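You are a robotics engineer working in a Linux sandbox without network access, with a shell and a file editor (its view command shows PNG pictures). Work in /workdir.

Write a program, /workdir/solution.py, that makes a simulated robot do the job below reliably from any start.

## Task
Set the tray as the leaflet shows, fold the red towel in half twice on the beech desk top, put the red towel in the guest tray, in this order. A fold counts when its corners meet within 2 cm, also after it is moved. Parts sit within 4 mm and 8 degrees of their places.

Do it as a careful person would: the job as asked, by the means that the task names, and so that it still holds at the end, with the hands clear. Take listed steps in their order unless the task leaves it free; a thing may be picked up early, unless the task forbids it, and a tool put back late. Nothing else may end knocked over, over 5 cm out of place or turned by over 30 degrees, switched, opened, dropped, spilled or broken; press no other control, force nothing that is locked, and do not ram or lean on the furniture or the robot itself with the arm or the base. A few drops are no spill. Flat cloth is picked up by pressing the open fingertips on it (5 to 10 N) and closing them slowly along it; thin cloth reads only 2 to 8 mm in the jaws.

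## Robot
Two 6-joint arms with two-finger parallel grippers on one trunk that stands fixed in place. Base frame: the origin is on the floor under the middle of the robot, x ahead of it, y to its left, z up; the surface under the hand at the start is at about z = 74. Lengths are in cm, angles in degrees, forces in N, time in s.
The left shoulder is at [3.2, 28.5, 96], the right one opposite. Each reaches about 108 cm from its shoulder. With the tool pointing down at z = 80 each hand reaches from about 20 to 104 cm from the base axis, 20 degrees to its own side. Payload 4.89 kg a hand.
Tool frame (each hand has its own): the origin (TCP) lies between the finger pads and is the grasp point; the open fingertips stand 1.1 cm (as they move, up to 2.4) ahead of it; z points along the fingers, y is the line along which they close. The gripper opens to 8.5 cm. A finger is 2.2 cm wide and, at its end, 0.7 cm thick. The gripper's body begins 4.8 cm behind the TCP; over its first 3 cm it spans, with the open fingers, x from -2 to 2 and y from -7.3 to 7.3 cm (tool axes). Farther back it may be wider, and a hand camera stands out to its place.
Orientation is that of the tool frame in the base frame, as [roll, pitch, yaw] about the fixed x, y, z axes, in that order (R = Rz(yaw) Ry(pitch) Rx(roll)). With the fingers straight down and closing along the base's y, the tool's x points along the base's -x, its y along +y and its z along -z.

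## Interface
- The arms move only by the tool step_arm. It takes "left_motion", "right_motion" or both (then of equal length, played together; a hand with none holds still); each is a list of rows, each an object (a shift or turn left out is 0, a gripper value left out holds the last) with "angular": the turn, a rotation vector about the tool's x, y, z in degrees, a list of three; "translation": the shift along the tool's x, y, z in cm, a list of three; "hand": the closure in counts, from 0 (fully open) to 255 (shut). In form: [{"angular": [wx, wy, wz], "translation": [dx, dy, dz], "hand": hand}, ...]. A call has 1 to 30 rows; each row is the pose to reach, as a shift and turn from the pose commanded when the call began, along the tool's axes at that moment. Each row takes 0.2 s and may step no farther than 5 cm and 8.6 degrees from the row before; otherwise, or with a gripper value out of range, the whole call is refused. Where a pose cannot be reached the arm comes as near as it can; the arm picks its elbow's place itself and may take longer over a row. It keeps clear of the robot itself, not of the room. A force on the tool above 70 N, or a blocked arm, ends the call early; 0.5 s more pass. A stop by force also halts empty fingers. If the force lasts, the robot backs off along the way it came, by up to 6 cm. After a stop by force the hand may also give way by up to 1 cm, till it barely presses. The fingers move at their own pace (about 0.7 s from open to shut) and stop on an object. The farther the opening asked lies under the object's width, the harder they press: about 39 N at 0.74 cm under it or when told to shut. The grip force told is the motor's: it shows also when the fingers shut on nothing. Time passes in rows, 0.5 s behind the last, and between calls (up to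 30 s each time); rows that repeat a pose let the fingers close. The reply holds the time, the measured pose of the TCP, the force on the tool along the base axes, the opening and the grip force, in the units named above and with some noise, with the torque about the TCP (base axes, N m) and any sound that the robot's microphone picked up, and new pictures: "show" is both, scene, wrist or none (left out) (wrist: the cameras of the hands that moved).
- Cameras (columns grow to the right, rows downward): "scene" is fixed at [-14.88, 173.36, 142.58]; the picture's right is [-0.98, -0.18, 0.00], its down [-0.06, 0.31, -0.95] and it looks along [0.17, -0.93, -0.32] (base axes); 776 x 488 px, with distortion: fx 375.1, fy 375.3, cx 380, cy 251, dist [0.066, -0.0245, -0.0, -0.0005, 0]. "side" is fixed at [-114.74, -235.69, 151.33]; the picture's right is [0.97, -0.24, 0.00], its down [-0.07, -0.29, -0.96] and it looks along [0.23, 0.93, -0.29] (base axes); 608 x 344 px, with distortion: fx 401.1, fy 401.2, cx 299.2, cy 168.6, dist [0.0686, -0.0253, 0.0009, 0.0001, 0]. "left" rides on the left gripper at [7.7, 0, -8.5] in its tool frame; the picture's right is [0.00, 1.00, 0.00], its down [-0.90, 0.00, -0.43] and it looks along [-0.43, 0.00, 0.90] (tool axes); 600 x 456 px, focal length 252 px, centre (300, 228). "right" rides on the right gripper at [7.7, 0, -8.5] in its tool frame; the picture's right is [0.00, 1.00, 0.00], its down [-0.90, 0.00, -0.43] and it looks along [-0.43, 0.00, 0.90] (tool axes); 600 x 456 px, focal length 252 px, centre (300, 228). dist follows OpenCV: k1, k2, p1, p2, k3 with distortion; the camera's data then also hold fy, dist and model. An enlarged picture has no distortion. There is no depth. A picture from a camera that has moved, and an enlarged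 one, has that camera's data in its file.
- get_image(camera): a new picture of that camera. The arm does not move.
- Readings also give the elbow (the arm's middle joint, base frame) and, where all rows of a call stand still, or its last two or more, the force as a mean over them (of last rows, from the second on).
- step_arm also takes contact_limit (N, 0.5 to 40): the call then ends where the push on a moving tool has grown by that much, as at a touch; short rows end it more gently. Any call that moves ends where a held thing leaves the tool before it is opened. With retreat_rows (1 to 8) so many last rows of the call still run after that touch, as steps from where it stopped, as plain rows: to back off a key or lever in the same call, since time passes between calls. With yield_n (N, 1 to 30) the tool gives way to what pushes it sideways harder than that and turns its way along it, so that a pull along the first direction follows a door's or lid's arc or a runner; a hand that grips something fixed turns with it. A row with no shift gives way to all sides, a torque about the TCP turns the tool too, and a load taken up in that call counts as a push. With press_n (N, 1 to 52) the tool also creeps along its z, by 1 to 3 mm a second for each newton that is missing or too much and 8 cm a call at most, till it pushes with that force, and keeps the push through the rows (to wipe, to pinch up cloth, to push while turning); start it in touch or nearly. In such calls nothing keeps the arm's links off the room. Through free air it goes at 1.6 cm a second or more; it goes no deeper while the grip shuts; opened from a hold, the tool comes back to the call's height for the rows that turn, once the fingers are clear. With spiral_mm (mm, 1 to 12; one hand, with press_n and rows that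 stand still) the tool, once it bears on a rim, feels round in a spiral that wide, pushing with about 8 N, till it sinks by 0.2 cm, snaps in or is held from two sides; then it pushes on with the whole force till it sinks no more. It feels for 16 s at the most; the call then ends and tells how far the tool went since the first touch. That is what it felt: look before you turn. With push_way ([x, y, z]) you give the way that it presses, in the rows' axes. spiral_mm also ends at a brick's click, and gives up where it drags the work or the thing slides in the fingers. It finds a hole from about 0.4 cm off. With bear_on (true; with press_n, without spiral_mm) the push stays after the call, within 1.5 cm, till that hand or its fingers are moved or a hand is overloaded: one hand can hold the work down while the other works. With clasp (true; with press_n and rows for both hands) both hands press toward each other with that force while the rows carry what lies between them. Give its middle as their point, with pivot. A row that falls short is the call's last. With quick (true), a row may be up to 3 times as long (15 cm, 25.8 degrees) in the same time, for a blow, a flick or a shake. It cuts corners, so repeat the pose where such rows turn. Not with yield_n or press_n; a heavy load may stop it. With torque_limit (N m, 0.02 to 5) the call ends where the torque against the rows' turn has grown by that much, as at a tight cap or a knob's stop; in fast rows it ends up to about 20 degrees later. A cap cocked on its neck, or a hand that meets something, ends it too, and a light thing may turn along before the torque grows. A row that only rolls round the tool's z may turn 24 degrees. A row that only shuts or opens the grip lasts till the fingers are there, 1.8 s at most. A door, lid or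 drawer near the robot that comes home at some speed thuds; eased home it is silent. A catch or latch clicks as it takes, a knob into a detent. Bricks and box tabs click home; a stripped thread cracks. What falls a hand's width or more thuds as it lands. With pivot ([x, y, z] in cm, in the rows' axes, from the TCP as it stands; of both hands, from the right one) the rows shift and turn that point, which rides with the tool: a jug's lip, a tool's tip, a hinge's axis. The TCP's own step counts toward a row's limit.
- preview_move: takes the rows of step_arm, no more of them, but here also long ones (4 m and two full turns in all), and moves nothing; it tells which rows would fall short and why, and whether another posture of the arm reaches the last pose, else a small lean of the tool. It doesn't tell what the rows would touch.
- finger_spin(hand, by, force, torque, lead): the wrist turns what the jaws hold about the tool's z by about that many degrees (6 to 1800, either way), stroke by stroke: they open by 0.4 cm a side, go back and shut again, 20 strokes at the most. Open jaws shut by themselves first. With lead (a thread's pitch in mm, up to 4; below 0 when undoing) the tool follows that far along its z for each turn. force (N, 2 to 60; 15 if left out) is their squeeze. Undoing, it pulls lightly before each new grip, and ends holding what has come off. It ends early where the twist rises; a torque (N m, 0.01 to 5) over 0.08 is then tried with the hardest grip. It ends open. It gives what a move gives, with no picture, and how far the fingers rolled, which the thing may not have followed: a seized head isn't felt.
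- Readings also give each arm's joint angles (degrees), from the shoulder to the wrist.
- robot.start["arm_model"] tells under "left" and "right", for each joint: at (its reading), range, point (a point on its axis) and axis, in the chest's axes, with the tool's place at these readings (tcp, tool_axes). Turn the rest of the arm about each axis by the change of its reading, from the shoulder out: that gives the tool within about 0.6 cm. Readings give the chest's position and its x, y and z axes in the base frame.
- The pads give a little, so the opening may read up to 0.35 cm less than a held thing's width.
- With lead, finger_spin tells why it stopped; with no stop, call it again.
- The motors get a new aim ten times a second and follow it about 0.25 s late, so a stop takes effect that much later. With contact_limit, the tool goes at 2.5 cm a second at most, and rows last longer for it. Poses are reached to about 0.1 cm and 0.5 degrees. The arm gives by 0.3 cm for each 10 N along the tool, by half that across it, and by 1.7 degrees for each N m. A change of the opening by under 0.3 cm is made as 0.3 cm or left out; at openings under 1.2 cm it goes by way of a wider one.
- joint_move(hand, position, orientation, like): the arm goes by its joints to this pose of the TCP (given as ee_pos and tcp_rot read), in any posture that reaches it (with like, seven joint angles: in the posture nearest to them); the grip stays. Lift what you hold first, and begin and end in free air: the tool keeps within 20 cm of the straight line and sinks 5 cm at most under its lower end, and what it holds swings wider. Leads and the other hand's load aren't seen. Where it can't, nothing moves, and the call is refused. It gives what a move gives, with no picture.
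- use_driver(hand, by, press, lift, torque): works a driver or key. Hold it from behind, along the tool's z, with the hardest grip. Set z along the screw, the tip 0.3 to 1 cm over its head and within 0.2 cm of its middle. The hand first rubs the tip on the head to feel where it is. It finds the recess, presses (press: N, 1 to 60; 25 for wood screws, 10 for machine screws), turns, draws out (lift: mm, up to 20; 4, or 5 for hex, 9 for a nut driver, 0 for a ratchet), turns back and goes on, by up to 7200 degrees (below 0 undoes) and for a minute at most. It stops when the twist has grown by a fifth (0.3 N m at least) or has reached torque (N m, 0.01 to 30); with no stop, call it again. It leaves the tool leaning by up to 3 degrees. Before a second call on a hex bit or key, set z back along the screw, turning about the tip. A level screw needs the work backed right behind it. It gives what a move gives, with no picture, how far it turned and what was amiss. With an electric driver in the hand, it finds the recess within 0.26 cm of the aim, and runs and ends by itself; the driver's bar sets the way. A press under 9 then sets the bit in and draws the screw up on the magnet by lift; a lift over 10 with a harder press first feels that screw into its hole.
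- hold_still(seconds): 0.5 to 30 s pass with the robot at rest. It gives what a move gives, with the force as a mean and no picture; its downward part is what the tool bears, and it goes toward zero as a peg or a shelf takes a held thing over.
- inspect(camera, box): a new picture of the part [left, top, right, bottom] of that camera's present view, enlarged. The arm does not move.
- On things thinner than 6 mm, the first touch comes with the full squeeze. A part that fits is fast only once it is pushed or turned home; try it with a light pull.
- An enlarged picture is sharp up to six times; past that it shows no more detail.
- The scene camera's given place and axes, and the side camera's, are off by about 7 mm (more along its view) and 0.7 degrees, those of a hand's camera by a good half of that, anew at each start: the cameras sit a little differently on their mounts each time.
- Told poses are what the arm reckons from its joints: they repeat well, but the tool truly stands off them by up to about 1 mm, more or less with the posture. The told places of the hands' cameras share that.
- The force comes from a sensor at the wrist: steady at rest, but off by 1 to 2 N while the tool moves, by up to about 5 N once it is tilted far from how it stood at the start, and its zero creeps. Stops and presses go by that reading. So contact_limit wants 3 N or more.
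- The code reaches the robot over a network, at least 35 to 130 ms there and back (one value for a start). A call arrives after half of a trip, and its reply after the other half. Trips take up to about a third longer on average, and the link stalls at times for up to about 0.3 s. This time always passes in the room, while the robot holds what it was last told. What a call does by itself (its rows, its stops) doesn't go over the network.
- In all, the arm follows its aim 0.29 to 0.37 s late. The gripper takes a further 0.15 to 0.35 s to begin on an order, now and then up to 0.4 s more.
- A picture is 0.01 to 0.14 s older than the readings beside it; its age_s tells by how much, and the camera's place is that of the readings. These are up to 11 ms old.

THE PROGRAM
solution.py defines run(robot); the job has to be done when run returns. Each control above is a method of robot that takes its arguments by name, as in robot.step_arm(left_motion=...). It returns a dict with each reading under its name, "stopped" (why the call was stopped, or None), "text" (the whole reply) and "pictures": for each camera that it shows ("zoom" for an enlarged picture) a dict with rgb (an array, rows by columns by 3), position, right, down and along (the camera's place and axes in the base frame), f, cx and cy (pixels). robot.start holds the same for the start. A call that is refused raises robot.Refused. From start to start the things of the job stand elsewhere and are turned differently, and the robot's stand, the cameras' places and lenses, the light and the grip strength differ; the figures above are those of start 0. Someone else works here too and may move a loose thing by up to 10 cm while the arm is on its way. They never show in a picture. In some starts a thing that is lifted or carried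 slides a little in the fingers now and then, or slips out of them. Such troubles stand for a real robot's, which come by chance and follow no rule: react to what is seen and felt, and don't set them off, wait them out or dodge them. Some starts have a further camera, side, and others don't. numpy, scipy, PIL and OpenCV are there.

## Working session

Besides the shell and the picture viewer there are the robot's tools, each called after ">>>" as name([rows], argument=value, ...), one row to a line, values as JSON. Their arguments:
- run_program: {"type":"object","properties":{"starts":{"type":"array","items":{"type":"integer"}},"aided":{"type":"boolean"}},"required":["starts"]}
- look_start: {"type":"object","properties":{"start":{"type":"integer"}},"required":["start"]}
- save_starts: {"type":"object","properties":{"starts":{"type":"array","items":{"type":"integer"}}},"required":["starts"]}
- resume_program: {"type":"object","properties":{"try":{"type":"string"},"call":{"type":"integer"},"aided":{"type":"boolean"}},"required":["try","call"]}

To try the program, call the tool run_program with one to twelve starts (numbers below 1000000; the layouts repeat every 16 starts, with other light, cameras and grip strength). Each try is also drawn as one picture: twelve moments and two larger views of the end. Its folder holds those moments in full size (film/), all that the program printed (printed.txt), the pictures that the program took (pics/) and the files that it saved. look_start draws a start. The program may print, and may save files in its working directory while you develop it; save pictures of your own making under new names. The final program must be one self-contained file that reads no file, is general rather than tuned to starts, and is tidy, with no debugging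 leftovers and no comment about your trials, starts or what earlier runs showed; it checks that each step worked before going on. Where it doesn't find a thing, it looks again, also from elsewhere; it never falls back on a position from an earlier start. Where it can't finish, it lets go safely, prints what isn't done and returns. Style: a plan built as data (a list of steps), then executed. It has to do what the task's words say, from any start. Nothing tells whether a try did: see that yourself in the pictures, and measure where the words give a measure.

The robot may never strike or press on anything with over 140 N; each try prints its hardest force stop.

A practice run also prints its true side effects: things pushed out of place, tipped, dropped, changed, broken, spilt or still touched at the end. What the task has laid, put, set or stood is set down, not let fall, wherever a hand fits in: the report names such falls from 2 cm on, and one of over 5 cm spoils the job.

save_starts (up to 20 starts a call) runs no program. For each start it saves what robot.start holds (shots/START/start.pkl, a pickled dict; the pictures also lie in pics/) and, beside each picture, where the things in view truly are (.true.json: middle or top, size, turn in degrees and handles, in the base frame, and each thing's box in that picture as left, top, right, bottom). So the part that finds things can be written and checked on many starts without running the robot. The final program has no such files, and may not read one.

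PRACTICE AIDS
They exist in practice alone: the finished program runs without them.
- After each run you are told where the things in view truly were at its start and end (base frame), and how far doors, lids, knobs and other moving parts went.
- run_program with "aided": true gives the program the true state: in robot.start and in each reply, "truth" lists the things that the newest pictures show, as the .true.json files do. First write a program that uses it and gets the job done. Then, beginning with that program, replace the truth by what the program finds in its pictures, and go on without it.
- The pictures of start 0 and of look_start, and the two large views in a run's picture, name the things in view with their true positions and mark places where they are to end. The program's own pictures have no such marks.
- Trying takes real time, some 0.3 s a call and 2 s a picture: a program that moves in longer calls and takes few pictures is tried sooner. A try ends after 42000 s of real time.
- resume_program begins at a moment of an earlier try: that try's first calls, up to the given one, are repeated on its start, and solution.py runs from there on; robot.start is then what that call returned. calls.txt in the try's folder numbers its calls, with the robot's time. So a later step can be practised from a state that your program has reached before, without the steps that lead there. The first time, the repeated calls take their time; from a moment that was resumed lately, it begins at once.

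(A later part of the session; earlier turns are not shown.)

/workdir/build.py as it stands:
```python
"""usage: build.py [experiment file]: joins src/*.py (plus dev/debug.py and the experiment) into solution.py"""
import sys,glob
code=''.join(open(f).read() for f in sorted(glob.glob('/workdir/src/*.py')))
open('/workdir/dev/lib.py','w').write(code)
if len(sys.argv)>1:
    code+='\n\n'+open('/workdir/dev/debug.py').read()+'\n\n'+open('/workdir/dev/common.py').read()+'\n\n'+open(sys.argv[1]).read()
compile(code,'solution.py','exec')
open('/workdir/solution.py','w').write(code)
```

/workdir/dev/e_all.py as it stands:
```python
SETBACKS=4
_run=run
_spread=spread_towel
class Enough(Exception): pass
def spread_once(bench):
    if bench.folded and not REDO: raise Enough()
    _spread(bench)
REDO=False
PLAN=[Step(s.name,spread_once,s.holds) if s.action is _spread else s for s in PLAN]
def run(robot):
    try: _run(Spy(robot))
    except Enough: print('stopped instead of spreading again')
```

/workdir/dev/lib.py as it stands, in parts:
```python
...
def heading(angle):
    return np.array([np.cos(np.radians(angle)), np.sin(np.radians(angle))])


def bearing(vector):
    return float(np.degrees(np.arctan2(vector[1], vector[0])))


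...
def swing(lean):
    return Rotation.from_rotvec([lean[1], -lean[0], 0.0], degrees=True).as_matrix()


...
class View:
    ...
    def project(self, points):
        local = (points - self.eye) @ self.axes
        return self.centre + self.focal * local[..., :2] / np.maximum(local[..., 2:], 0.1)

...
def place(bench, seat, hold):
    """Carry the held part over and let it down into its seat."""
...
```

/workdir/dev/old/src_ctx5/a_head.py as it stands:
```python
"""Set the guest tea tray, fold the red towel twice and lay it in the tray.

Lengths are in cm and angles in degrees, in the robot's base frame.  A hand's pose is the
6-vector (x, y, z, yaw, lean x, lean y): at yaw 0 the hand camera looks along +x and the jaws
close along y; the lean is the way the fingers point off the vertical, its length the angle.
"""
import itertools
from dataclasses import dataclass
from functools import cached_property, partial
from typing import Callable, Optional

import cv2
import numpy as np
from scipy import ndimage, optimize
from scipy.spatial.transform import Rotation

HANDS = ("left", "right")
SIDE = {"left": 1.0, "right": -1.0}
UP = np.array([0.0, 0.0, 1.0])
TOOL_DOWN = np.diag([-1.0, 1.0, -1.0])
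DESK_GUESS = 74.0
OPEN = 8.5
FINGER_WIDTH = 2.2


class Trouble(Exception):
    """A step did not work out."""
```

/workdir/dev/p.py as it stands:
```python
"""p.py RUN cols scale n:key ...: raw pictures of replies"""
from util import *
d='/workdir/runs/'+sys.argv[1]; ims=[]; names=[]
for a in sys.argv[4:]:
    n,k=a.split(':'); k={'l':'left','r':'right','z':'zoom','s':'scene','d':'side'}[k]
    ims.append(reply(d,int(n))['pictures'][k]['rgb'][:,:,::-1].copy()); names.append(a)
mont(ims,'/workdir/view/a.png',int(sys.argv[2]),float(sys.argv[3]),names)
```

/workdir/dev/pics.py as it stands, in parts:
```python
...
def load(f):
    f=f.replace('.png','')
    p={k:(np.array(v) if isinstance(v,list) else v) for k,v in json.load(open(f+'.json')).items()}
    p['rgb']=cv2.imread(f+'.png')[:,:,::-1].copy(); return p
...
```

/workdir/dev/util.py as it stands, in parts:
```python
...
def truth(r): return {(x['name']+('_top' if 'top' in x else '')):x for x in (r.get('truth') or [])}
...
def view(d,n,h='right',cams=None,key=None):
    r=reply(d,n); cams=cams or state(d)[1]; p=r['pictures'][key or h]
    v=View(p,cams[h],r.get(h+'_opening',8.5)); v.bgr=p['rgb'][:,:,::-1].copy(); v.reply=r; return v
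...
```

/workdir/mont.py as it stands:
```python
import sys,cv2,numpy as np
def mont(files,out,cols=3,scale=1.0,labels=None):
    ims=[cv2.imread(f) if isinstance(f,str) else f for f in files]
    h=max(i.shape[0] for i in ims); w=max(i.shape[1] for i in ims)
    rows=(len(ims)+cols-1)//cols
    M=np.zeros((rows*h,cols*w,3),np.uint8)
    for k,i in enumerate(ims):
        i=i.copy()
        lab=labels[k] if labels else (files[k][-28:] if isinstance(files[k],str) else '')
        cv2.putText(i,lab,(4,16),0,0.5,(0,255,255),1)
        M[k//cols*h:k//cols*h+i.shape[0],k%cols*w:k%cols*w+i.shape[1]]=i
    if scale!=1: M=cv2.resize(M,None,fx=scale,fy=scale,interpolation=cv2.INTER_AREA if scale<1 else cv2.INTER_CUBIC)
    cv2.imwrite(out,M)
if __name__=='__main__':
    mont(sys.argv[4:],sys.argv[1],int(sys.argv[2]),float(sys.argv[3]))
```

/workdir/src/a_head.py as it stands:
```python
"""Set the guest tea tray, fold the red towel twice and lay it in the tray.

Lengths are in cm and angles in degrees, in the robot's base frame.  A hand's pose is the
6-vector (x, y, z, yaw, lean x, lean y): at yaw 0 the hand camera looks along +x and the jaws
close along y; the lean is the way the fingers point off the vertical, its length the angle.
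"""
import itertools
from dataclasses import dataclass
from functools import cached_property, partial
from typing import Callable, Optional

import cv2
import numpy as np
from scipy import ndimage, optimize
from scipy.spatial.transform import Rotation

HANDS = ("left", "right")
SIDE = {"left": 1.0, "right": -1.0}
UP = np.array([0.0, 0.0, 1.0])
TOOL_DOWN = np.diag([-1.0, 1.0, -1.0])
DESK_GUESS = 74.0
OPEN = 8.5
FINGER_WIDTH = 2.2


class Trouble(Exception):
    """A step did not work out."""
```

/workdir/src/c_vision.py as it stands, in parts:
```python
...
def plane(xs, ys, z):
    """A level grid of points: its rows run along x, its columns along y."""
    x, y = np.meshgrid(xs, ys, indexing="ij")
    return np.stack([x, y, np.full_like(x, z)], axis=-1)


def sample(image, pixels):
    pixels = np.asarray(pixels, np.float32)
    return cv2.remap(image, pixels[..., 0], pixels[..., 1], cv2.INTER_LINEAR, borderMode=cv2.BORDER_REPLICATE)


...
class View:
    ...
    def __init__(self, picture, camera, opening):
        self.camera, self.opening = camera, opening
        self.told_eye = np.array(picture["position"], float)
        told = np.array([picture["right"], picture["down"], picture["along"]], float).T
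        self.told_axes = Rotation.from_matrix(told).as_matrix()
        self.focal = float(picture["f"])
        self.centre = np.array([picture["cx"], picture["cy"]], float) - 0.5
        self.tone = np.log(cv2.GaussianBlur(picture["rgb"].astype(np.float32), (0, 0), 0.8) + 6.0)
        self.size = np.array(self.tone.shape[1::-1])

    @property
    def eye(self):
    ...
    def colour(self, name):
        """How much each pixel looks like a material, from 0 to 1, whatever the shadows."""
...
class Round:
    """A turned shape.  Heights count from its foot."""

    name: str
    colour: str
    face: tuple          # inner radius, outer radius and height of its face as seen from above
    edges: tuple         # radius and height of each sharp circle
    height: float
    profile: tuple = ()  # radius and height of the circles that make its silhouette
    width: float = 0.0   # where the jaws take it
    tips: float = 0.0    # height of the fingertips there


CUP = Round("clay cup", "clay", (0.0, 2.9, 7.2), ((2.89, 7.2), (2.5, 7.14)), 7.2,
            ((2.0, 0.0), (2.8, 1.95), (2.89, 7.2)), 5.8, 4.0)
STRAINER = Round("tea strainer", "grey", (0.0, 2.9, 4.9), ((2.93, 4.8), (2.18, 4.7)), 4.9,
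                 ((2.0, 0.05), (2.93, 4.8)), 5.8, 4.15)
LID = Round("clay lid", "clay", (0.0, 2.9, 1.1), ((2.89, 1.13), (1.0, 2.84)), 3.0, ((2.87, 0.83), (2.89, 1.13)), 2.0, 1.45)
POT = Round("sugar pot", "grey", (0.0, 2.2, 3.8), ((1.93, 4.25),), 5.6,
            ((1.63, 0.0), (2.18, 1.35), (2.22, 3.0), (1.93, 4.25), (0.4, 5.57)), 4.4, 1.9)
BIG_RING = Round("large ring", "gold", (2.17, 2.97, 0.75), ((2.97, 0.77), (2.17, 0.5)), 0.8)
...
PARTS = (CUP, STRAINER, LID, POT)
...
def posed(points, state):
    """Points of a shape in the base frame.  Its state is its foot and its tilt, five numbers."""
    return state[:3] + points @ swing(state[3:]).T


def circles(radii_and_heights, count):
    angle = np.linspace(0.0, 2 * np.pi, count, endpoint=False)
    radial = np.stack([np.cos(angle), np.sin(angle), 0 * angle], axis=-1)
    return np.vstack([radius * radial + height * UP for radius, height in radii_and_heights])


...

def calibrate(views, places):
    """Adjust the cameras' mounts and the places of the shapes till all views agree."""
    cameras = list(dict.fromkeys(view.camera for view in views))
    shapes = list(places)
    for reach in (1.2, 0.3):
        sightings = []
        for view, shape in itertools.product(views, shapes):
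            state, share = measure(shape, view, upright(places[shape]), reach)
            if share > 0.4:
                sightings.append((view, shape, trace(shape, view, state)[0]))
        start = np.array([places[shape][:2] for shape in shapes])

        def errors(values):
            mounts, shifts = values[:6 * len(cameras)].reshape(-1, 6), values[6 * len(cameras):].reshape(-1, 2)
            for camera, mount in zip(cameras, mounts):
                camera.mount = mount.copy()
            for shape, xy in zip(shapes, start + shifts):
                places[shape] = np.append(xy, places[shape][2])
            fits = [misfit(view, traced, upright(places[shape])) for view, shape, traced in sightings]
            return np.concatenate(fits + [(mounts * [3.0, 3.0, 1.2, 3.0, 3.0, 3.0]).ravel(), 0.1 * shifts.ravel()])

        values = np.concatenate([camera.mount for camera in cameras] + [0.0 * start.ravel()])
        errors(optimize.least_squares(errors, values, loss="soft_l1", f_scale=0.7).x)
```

```bash
cd /workdir/dev && python - <<'E'
from util import *
ims=[];names=[]
for d,ns in (('036_start54',(25,29,30,31)),('036_start60',(25,30,31,34))):
    for n in ns:
        v=view('/workdir/runs/'+d,n); t=truth(v.reply)
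        s=t.get('tea strainer')
        print(d,n,s)
        c=v.project(np.array(s['middle'] if s and 'middle' in s else [89,-7,76.]))
        h=110 if n not in (25,) else 150
        x0,y0=int(np.clip(c[0]-h,0,600-2*h)),int(np.clip(c[1]-h,0,456-2*h))
        ims.append(cv2.resize(v.bgr[y0:y0+2*h,x0:x0+2*h],(400,400),interpolation=cv2.INTER_CUBIC)); names.append(d[-2:]+':%d'%n)
mont(ims,'/workdir/view/a.png',4,1.0,names)
E
```

```text
036_start54 25 {'name': 'tea strainer', 'centre': [89.2, -4.9, 76.4], 'size': [5.8, 5.8, 4.9], 'yaw': 32.0, 'tilt': 0, 'foot_top_z': [74.0, 78.9]}
036_start54 29 {'name': 'tea strainer', 'centre': [89.4, -8.7, 76.5], 'size': [5.8, 5.8, 4.9], 'yaw': 10.0, 'tilt': 77, 'foot_top_z': [72.0, 80.9]}
036_start54 30 {'name': 'tea strainer', 'centre': [89.4, -8.7, 76.5], 'size': [5.8, 5.8, 4.9], 'yaw': 10.0, 'tilt': 77, 'foot_top_z': [72.0, 80.9]}
036_start54 31 {'name': 'tea strainer', 'centre': [89.4, -8.7, 76.5], 'size': [5.8, 5.8, 4.9], 'yaw': 10.0, 'tilt': 77, 'foot_top_z': [72.0, 80.9]}
036_start60 25 {'name': 'tea strainer', 'centre': [90.6, -7.4, 76.4], 'size': [5.8, 5.8, 4.9], 'yaw': -94.0, 'tilt': 0, 'foot_top_z': [74.0, 78.9]}
036_start60 30 {'name': 'tea strainer', 'centre': [90.1, -4.1, 76.4], 'size': [5.8, 5.8, 4.9], 'yaw': 107.0, 'tilt': 180, 'foot_top_z': [74.0, 78.9]}
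036_start60 31 {'name': 'tea strainer', 'centre': [90.1, -4.1, 76.4], 'size': [5.8, 5.8, 4.9], 'yaw': 107.0, 'tilt': 180, 'foot_top_z': [74.0, 78.9]}
036_start60 34 {'name': 'tea strainer', 'centre': [90.1, -4.1, 76.4], 'size': [5.8, 5.8, 4.9], 'yaw': 107.0, 'tilt': 180, 'foot_top_z': [74.0, 78.9]}
```

View /workdir/view/a.png

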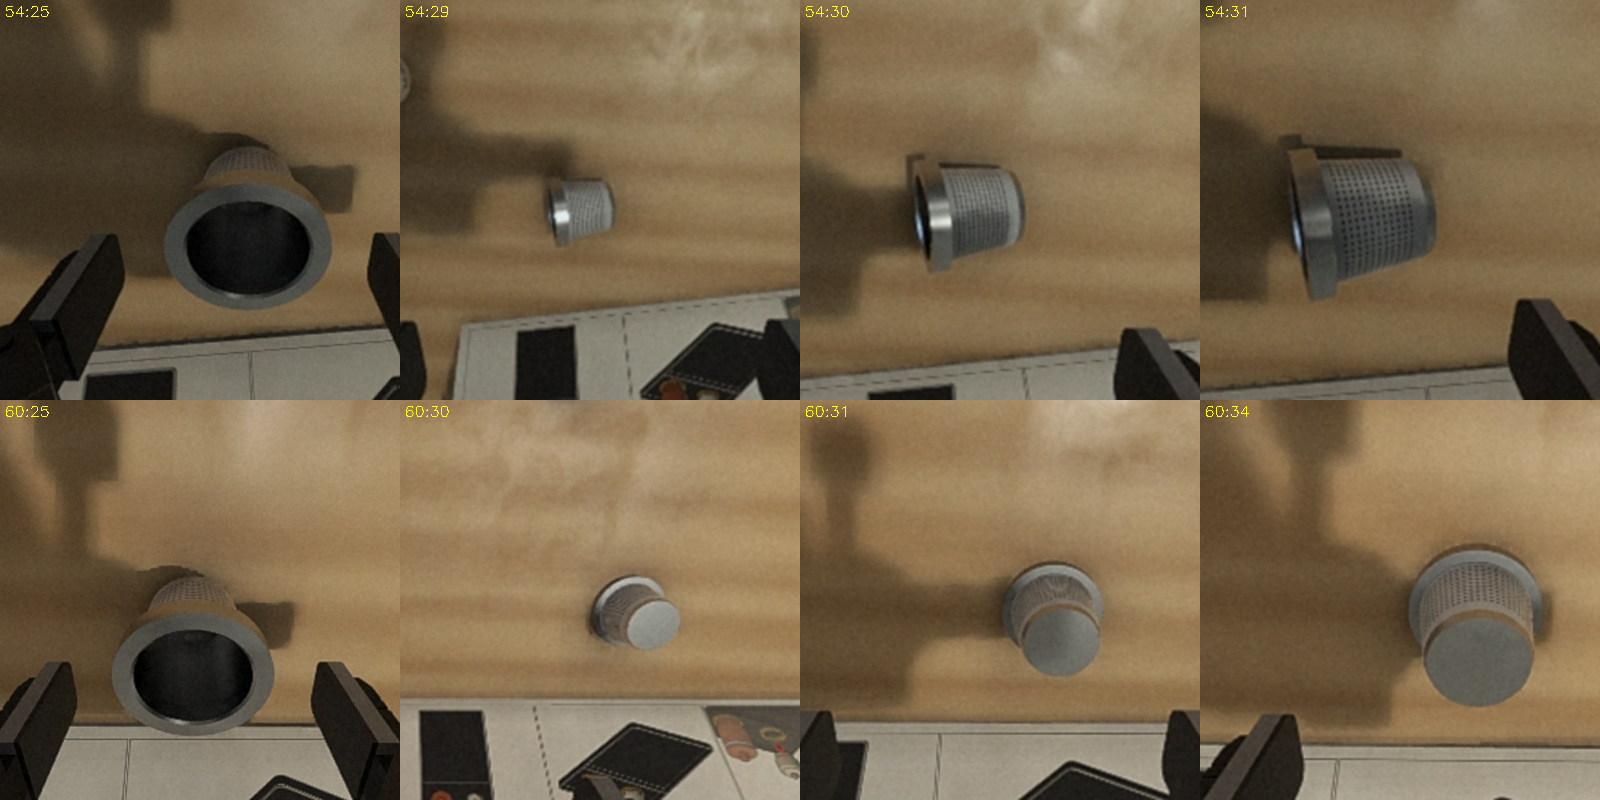

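```bash
cd /workdir/dev && cat ik.py mock.py && python - <<'E'
import pickle
s=pickle.load(open('/workdir/shots/0/start.pkl','rb'))
m=s['arm_model']['right']; print(m['at'],m['range'])
E
```

```text
"""numeric IK on the arm model (dev only)"""
import numpy as np,pickle
from scipy.spatial.transform import Rotation as R
S0=pickle.load(open('/workdir/shots/0/start.pkl','rb'))
class Arm:
    def __init__(s,h):
        m=S0['arm_model'][h]; i=[0,1,3,4,5,6]; s.at=np.array(m['at'])[i]; s.rng=np.array(m['range'])[i]; s.pt=np.array(m['point'])[i]+S0['chest position']
        s.ax=np.array(m['axis'])[i]; s.ax/=np.linalg.norm(s.ax,axis=1)[:,None]; s.tcp=np.array(m['tcp'])+S0['chest position']; s.A=np.array(m['tool_axes']).T; s.q=s.at.copy()
        u,_,v=np.linalg.svd(s.A); s.A=u@v
    def fk(s,q):
        M,t=np.eye(3),np.zeros(3); P=[];W=[]
        for a,p,d in zip(s.ax,s.pt,q-s.at):
            P.append(M@p+t); W.append(M@a); r=R.from_rotvec(a*d,degrees=True).as_matrix(); t=t+M@(p-r@p); M=M@r
        return M@s.tcp+t,M@s.A,np.array(P),np.array(W)
    def solve(s,p,A,n=30):
        for _ in range(n):
            x,B,P,W=s.fk(s.q); e=np.r_[p-x,30*R.from_matrix(A@B.T).as_rotvec()]
            if np.linalg.norm(e)<0.02: break
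            J=np.r_[np.cross(W,x-P).T,30*W.T]; d=np.degrees(J.T@np.linalg.solve(J@J.T+0.5*np.eye(6),e)); s.q=s.q+d*min(1,15/np.abs(d).max())
        s.err=np.linalg.norm(e); s.margin=np.minimum(s.q-s.rng[:,0],s.rng[:,1]-s.q); s.P=P
        return s.q
"""kinematic mock: flat synthetic pictures, checks rows and reach"""
import sys,os,pickle,numpy as np,cv2
from scipy.spatial.transform import Rotation as R
FRONT=float(sys.argv[1]); TY=float(sys.argv[2])
os.makedirs('/tmp/m_start%s'%sys.argv[3],exist_ok=True); os.chdir('/tmp/m_start%s'%sys.argv[3]); open('log.txt','w')
sys.path.insert(0,'/workdir'); import solution as S
sys.path.insert(0,'/workdir/dev'); from ik import Arm
IK={h:Arm(h) for h in S.HANDS}; POSES=[]
K=8; xs=np.arange(30,130,1/K); ys=np.arange(-90,90,1/K); X,Y=np.meshgrid(xs,ys,indexing='ij')
def draw(polys):
    im=np.zeros(X.shape+(3,),np.uint8); im[:]=(190,140,85); im[X<FRONT]=(90,88,85); im[(abs(X-FRONT-22.3)<18.5)&(abs(Y-TY)<10.5)]=(45,45,45)
    for P,ang in polys:
        m=np.zeros(X.shape,np.uint8); cv2.fillPoly(m,[np.int32([((p[1]+90)*K,(p[0]-30)*K) for p in P])],1)
        c,s=np.cos(np.radians(ang)),np.sin(np.radians(ang)); w=((X*c+Y*s)%4.4<1)|((Y*c-X*s)%4.4<1)
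        im[(m>0)&~w]=(150,40,32); im[(m>0)&w]=(175,125,105)
    return im
def box(c,a,b,t=0):
    u,v=S.heading(t),S.heading(t+90); return [(tuple(np.array(c)+i*a/2*u+j*b/2*v)) for i,j in((1,1),(1,-1),(-1,-1),(-1,1))],t
F=FRONT; Yc=max(TY+36.5,6); OV=float(sys.argv[4]) if len(sys.argv)>4 else 3.1
u,v=S.heading(12),S.heading(102); c1=np.array([F-OV,Yc+11])+9.75*u-13.75*v
IM={k:draw(s) for k,s in dict(start=[([(F+32,36),(F+14,42),(F+8,18),(F+18,14)],20)],
 trail=[([(F+17,Yc+27),(F+8,Yc+2),(F+16,Yc-16),(F+26,Yc+4)],30)],
 diag=[([(F+8,Yc+23.7),(F+8,Yc-23.7),(F+30.3,Yc-8)],-35),([(F+8,Yc+23.7),(F+8,Yc-23.7),(F+30.3,Yc+8)],35)],
 flat=[box((F+17,Yc),27.5,39.3)], half=[box(c1,19.5,27.5,12)], half2=[box(c1+(OV-3.1)*S.AHEAD,19.5,27.5,12)], quart=[box(c1-7*v,19.6,13.5,12)], jut=[box((F+6.7,c1[1]-6),19.6,13.5,-2)], tray=[box((F+16.7,TY),19.6,13.5)]).items()}
def after(name,stage,before=False):
    f=getattr(S,name)
    def g(*a,**k):
        st=stage() if callable(stage) else stage
        if before: rob.next=st
        r=f(*a,**k)
        if not before: rob.stage=st
        return r
    setattr(S,name,g)
after('trail','trail'); after('lay_diagonal','diag'); after('lay_flat','flat'); after('fold_once','half',1); after('slide',lambda:'half2' if rob.stage=='half' else 'jut',1)
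after('unclamp',lambda:'quart' if rob.stage[:4]=='half' else 'tray')
_see=S.see_towel
def see(*a,**k):
    if rob.next: rob.stage,rob.next=rob.next,None
    return _see(*a,**k)
S.see_towel=see
class Robot:
    Refused=ValueError
    def __init__(s):
        s.start=pickle.load(open('/workdir/shots/0/start.pkl','rb')); s.t=0; s.stage='start'; s.next=None; s.F={}
        s.p={h:np.array(s.start[h+'_ee_pos'],float) for h in S.HANDS}; s.R={h:R.from_euler('xyz',s.start[h+'_tcp_rot'],degrees=True).as_matrix() for h in S.HANDS}; s.o=dict.fromkeys(S.HANDS,8.5); s.worst={}
    def pic(s,h):
        A=s.R[h]; eye=s.p[h]+A@[7.7,0,-8.5]; ax=[A@np.array(v) for v in([0,1,0],[-.903,0,-.43],[-.43,0,.903])]
        u,v=np.meshgrid((np.arange(600)-299.5)/252,(np.arange(456)-227.5)/252); d=u[...,None]*ax[0]+v[...,None]*ax[1]+ax[2]
        P=eye+d*((74-eye[2])/np.minimum(d[...,2:],-.01))
        return dict(rgb=cv2.remap(IM[s.stage],np.float32((P[...,1]+90)*K),np.float32((P[...,0]-30)*K),1,borderMode=cv2.BORDER_REPLICATE),position=eye,right=ax[0],down=ax[1],along=ax[2],f=252,cx=300,cy=228)
    def reply(s,hs=()):
        r=dict(t=round(s.t,1),stopped=None,text='',pictures={h:s.pic(h) for h in hs})
        for h in S.HANDS: r.update({h+'_ee_pos':s.p[h].round(2).tolist(),h+'_tcp_rot':R.from_matrix(s.R[h]).as_euler('xyz',degrees=True).round(1).tolist(),h+'_force':[0,0,s.F.get(h,0)],h+'_opening':max(s.o[h],.4),h+'_grasp_force':0})
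        return r
    def inspect(s,**k): return s.reply()
    def get_image(s,camera): return s.reply([camera])
    def step_arm(s,show=None,**k):
        hs=[h for h in S.HANDS if h+'_motion' in k]; adv=False
        for h in hs:
            rows=k[h+'_motion'][:2 if 'contact_limit' in k else 99]; assert 1<=len(rows)<=30; p0,R0=s.p[h],s.R[h]; was=s.o[h]; worst=(99,)
            for r in rows:
                p=p0+R0@r['translation']; A=R0@R.from_rotvec(r['angular'],degrees=True).as_matrix()
                assert np.linalg.norm(p-s.p[h])<5 and np.degrees(R.from_matrix(s.R[h].T@A).magnitude())<8.6,(p-s.p[h])
                s.p[h],s.R[h]=p,A
                a=IK[h]; a.solve(p,A); worst=min(worst,(round(a.margin.min() if a.err<0.3 else -99,1),int(a.margin.argmin()),p.round(1).tolist()))
                if 'hand' in r: s.o[h]=8.5*(1-r['hand']/255)
                lean=S.unit(A[:2,2])*np.degrees(np.arccos(min(1,-A[2,2]))); yaw=S.bearing((S.swing(lean).T@A@S.TOOL_DOWN)[:,0])
                sp=s.arms.spare_reach(h,S.pose_at(p,p[2],yaw,lean))
                if sp<0.4 or abs(yaw)>140: print('  !!',h,p.round(1),round(yaw),lean.round(),round(sp,1),'stage',s.stage)
            if worst[0]<5: print('  joint',h,worst,S.Spy.me.n+1,s.stage)
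            s.F[h]=k.get('press_n',0)
            if 'press_n' in k: s.p[h][2]=74+S.tip_length(s.o[h])
            adv|=was<.5 and s.o[h]>2
        d=np.linalg.norm(s.p['left']-s.p['right']); POSES.append((S.Spy.me.n+1,{h:(s.p[h].copy(),s.R[h].copy(),s.o[h]) for h in S.HANDS}))
        if d<15: print('  close',round(d,1),s.p['left'].round(),s.p['right'].round(),s.stage)
        s.t+=.2*len(rows)+.7
        return dict(s.reply(hs if show else ()),stopped='touch' if 'contact_limit' in k else None)
rob=Robot(); spy=S.Spy(rob); b=S.Bench(spy); rob.arms=b.arms; b.overview(); b.front=FRONT
b.places={x:np.array([FRONT+34.8,TY+(-4.5 if x not in(S.POT,S.SMALL_RING) else 4.9),74.5]) for x in S.PARTS+S.RINGS}
for st in S.PLAN[5:]:
    S.note('STEP',st.name); getattr(S,st.action.__name__)(b); print(st.name,st.holds(b),round(rob.t))
S.free_hands(b)

pickle.dump(POSES,open('/workdir/dev/poses_%s.pkl'%sys.argv[3],'wb'))
[-8.28, 3.91, 0.0, 97.55, 101.44, 90.05, -8.36] [[-170.0, 170.0], [-95.0, 112.0], [0.0, 0.0], [2.0, 164.0], [-66.0, 273.0], [-170.0, 170.0], [-175.0, 175.0]]
```

View /workdir/runs/036_start60/film/04_90s.png

```text
The path /workdir/runs/036_start60/film/04_90s.png does not exist. Please provide a valid path.
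```

```bash
cd /workdir && ls runs/036_start60/film; cd dev; python p.py 036_start60 2 1.2 1:r 1:l 30:r 32:r
```

```text
00_0s.png
01_26s.png
02_54s.png
03_79s.png
04_95s.png
05_122s.png
06_144s.png
07_183s.png
08_217s.png
09_273s.png
10_321s.png
11_385s.png
```

View /workdir/view/a.png

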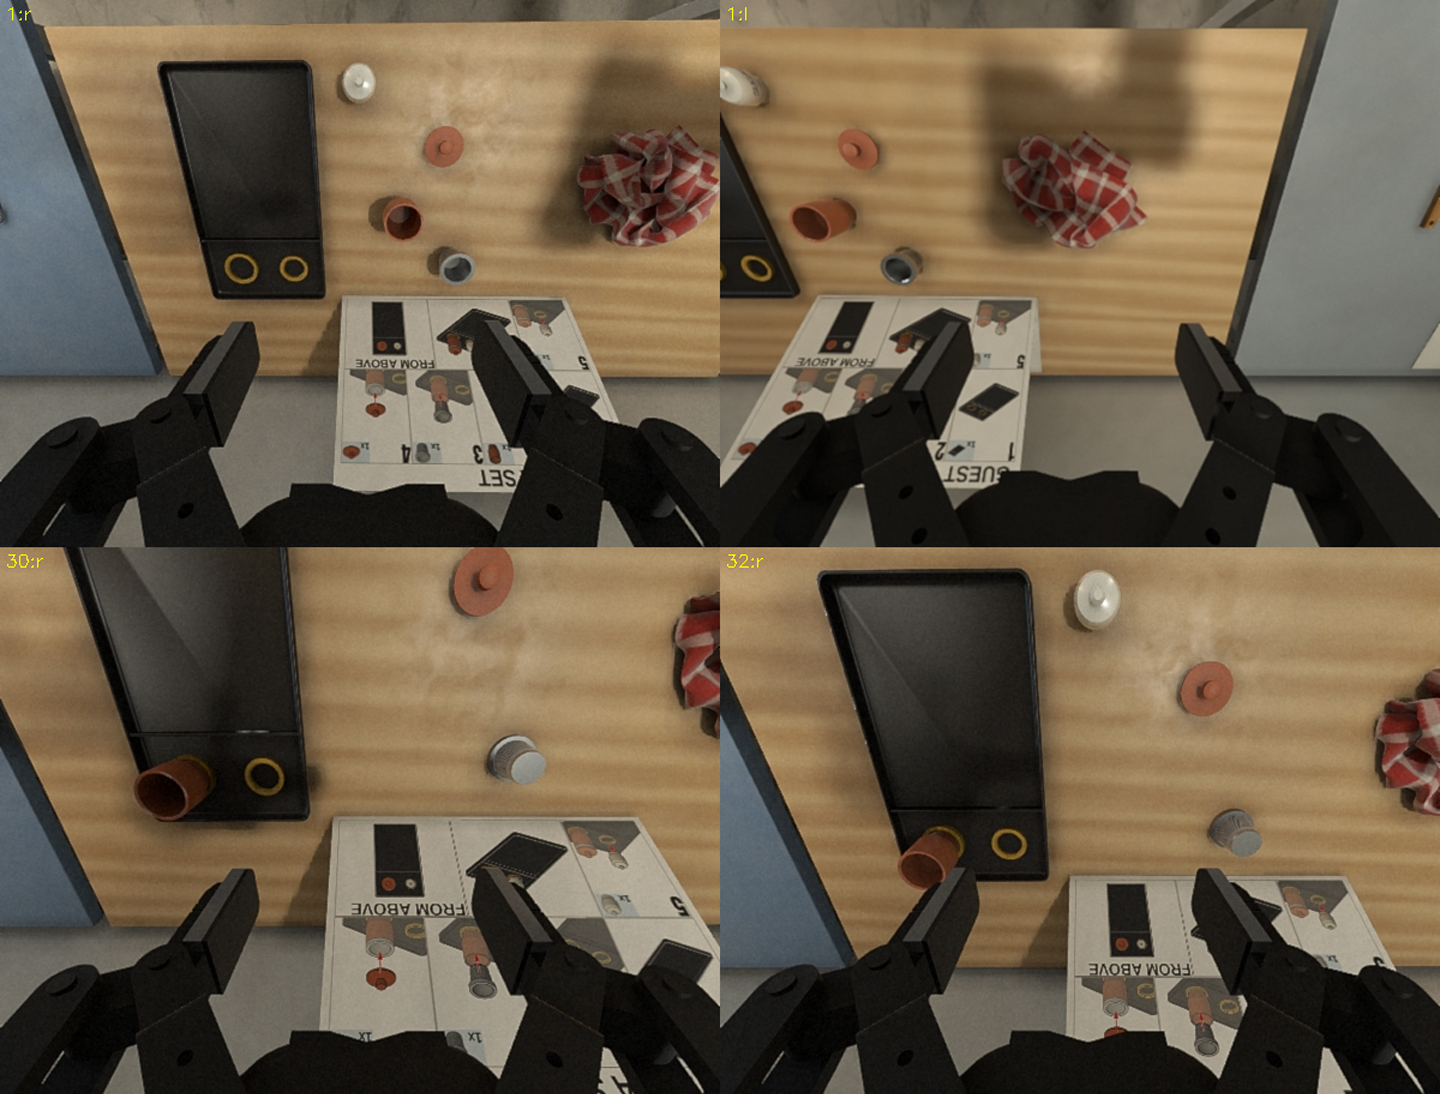

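```bash
cd /workdir && mkdir -p dev/old/src_ctx6 && cp src/* dev/old/src_ctx6/ && python - <<'E'
import re
p='/workdir/src/c_vision.py'; s=open(p).read()
s=s.replace('''    tips: float = 0.0    # height of the fingertips there
''','''    tips: float = 0.0    # height of the fingertips there
    belt: float = 0.0    # height at which the jaws take it, at its full width, once it has tipped over
    rests: tuple = ()    # the tilts at which it can then lie
''')
s=s.replace('''            ((2.0, 0.0), (2.8, 1.95), (2.89, 7.2)), 5.8, 4.0)''','''            ((2.0, 0.0), (2.8, 1.95), (2.89, 7.2)), 5.8, 4.0, 4.0, (89.0, 180.0))''')
s=s.replace('''                 ((2.0, 0.05), (2.93, 4.8)), 5.8, 4.15)''','''                 ((2.0, 0.05), (2.93, 4.1), (2.93, 4.8)), 5.8, 4.15, 4.4, (77.0, 180.0))''')
s=s.replace('''LID = Round("clay lid", "clay", (0.0, 2.9, 1.1), ((2.89, 1.13), (1.0, 2.84)), 3.0, ((2.87, 0.83), (2.89, 1.13)), 2.0, 1.45)''',
'''LID = Round("clay lid", "clay", (0.0, 2.9, 1.1), ((2.89, 1.13), (1.0, 2.84)), 3.0,
            ((2.87, 0.83), (2.89, 1.13)), 2.0, 1.45, 1.0, (138.0, 180.0))''')
s=s.replace('''(0.4, 5.57)), 4.4, 1.9)''','''(0.4, 5.57)), 4.4, 1.9, 2.4, (90.0,))''')
s=s.replace('''def calibrate(views, places):''','''def skin(shape):
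    return circles(shape.profile + shape.edges, 36)


def resting(shape, xy, floor, tilt):
    """The state of the shape as it rests with this tilt, the middle of its belt over this place."""
    turn = swing(tilt)
    lowest = np.min(skin(shape) @ turn[2]) if np.any(tilt) else 0.0
    return np.array([*(xy - shape.belt * turn[:2, 2]), floor - lowest, *tilt])


def plainness(shape, view, state, shifts):
    """For each level shift of the shape, how plainly the picture shows its silhouette there."""
    hull = cv2.convexHull(view.project(posed(skin(shape), state)).astype(np.float32))[:, 0]
    hull = np.vstack([hull, hull[0]])
    lengths = np.append(0.0, np.cumsum(np.linalg.norm(np.diff(hull, axis=0), axis=1)))
    pixels = np.stack([np.interp(np.linspace(0.0, lengths[-1], 64, endpoint=False), lengths, column) for column in hull.T], axis=-1)
    along = np.roll(pixels, -1, axis=0) - np.roll(pixels, 1, axis=0)
    outward = 2.0 * along[:, ::-1] * [1.0, -1.0] / np.linalg.norm(along, axis=1, keepdims=True)
    belt = posed(shape.belt * UP, state)
    pixels = pixels + (view.project(belt + np.pad(shifts, ((0, 0), (0, 1)))) - view.project(belt))[:, None]
    tones = view.tones(shape.colour)
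    step = sample(tones, pixels - outward) - sample(tones, pixels + outward)
    return np.mean(np.sqrt(np.minimum(np.linalg.norm(step[..., :3], axis=-1), 0.6)) + step[..., 3], axis=1)


def how_it_lies(shape, views, guess):
    """The state of a part near this place, upright or tipped over, and how plainly the views show it so."""
    def best_near(xy, tilt, reach):
        shifts = plane(*[np.linspace(-reach, reach, 21)] * 2, 0.0)[..., :2].reshape(-1, 2)
        scores = np.mean([plainness(shape, view, resting(shape, xy, guess[2], tilt), shifts) for view in views], axis=0)
        return scores.max(), xy + shifts[scores.argmax()], tilt

    tilts = [np.zeros(2)] + [tilt * heading(way) for tilt in shape.rests for way in range(0, 360 if tilt < 180.0 else 1, 10)]
    score, xy, tilt = max((best_near(*best_near(guess[:2], tilt, 3.0)[1:], 0.6) for tilt in tilts), key=lambda fit: fit[0])
    return resting(shape, xy, guess[2], tilt), float(score)


def calibrate(views, places):''')
s=s.replace('''        self.size = np.array(self.tone.shape[1::-1])
''','''        self.size = np.array(self.tone.shape[1::-1])
        self.tones = cache(lambda name: np.dstack([self.tone, self.colour(name)]).astype(np.float32))
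''')
open(p,'w').write(s)
p='/workdir/src/a_head.py'; s=open(p).read()
s=s.replace('import cached_property, partial','import cache, cached_property, partial'); open(p,'w').write(s)
E
python build.py dev/e_all.py; python --version; cd dev; cat > t30.py <<'E'
from util import *
ims=[];names=[]
cases=[('036_start54',(29,30),STRAINER),('036_start54',(30,39),STRAINER),('036_start60',(30,31),STRAINER),('036_start60',(31,32),STRAINER)]
for d in ('036_start54','036_start60'):
    for sh in PARTS: cases.append((d,(6,7),sh))
for d,ns,sh in cases:
    D='/workdir/runs/'+d; vs=[view(D,n) for n in ns]; t=truth(vs[0].reply).get(sh.name) or truth(vs[1].reply)[sh.name]
    t0=time.time(); st,sc=how_it_lies(sh,vs,np.array([t['centre'][0]+1,t['centre'][1]-1,74.02]))
    print(d,ns,sh.name,posed(sh.height/2*UP,st),'tilt %.0f way %.0f'%(np.linalg.norm(st[3:]),bearing(st[3:])),'%.2f'%sc,'| true',t['centre'],t['tilt'],'%.1fs'%(time.time()-t0))
    for v in vs[:1] if len(ims)>=8 else vs:
        px=v.project(posed(skin(sh),st)); c=px.mean(0); h=70; im=cv2.resize(v.bgr,None,fx=3,fy=3,interpolation=cv2.INTER_CUBIC)
        cv2.polylines(im,[np.int32((cv2.convexHull(np.float32(px))+.5)*3)],True,(0,255,0))
        x0,y0=int(np.clip(c[0]-h,0,600-2*h))*3,int(np.clip(c[1]-h,0,456-2*h))*3; ims.append(im[y0:y0+6*h,x0:x0+6*h]); names.append(d[-2:])
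mont(ims,'/workdir/view/a.png',4,.8,names)
E
python t30.py
```

```text
Python 3.13.15
036_start54 (29, 30) tea strainer [89.14 -8.94 76.51] tilt 77 way 90 1.02 | true [89.4, -8.7, 76.5] 77 0.7s
036_start54 (30, 39) tea strainer [89.14 -8.88 76.51] tilt 77 way 90 0.99 | true [89.4, -8.7, 76.5] 77 0.7s
036_start60 (30, 31) tea strainer [90.32 -3.9  76.37] tilt 180 way 0 1.24 | true [90.1, -4.1, 76.4] 180 0.7s
036_start60 (31, 32) tea strainer [90.32 -3.96 76.37] tilt 180 way 0 1.10 | true [90.1, -4.1, 76.4] 180 0.7s
036_start54 (6, 7) clay cup [ 89.6  -15.4   77.62] tilt 0 way 0 1.58 | true [89.5, -15.3, 77.6] 0 0.5s
036_start54 (6, 7) tea strainer [89.3  -4.94 76.47] tilt 0 way 0 1.19 | true [89.2, -4.9, 76.4] 0 0.4s
036_start54 (6, 7) clay lid [ 69.24 -18.1   75.52] tilt 0 way 0 1.55 | true [69.2, -18.0, 75.5] 0 0.4s
036_start54 (6, 7) sugar pot [ 79.08 -23.66  76.82] tilt 0 way 0 1.14 | true [79.1, -23.5, 76.8] 0 0.4s
036_start60 (6, 7) clay cup [ 82.1  -17.02  77.62] tilt 0 way 0 1.62 | true [82.0, -17.1, 77.6] 0 0.4s
036_start60 (6, 7) tea strainer [90.76 -7.38 76.47] tilt 0 way 0 0.89 | true [90.6, -7.4, 76.4] 0 0.4s
036_start60 (6, 7) clay lid [ 72.16 -10.72  75.52] tilt 0 way 0 1.60 | true [72.0, -10.8, 75.5] 0 0.4s
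036_start60 (6, 7) sugar pot [ 64.1  -23.46  76.82] tilt 0 way 0 0.99 | true [64.0, -23.6, 76.8] 0 0.4s
```

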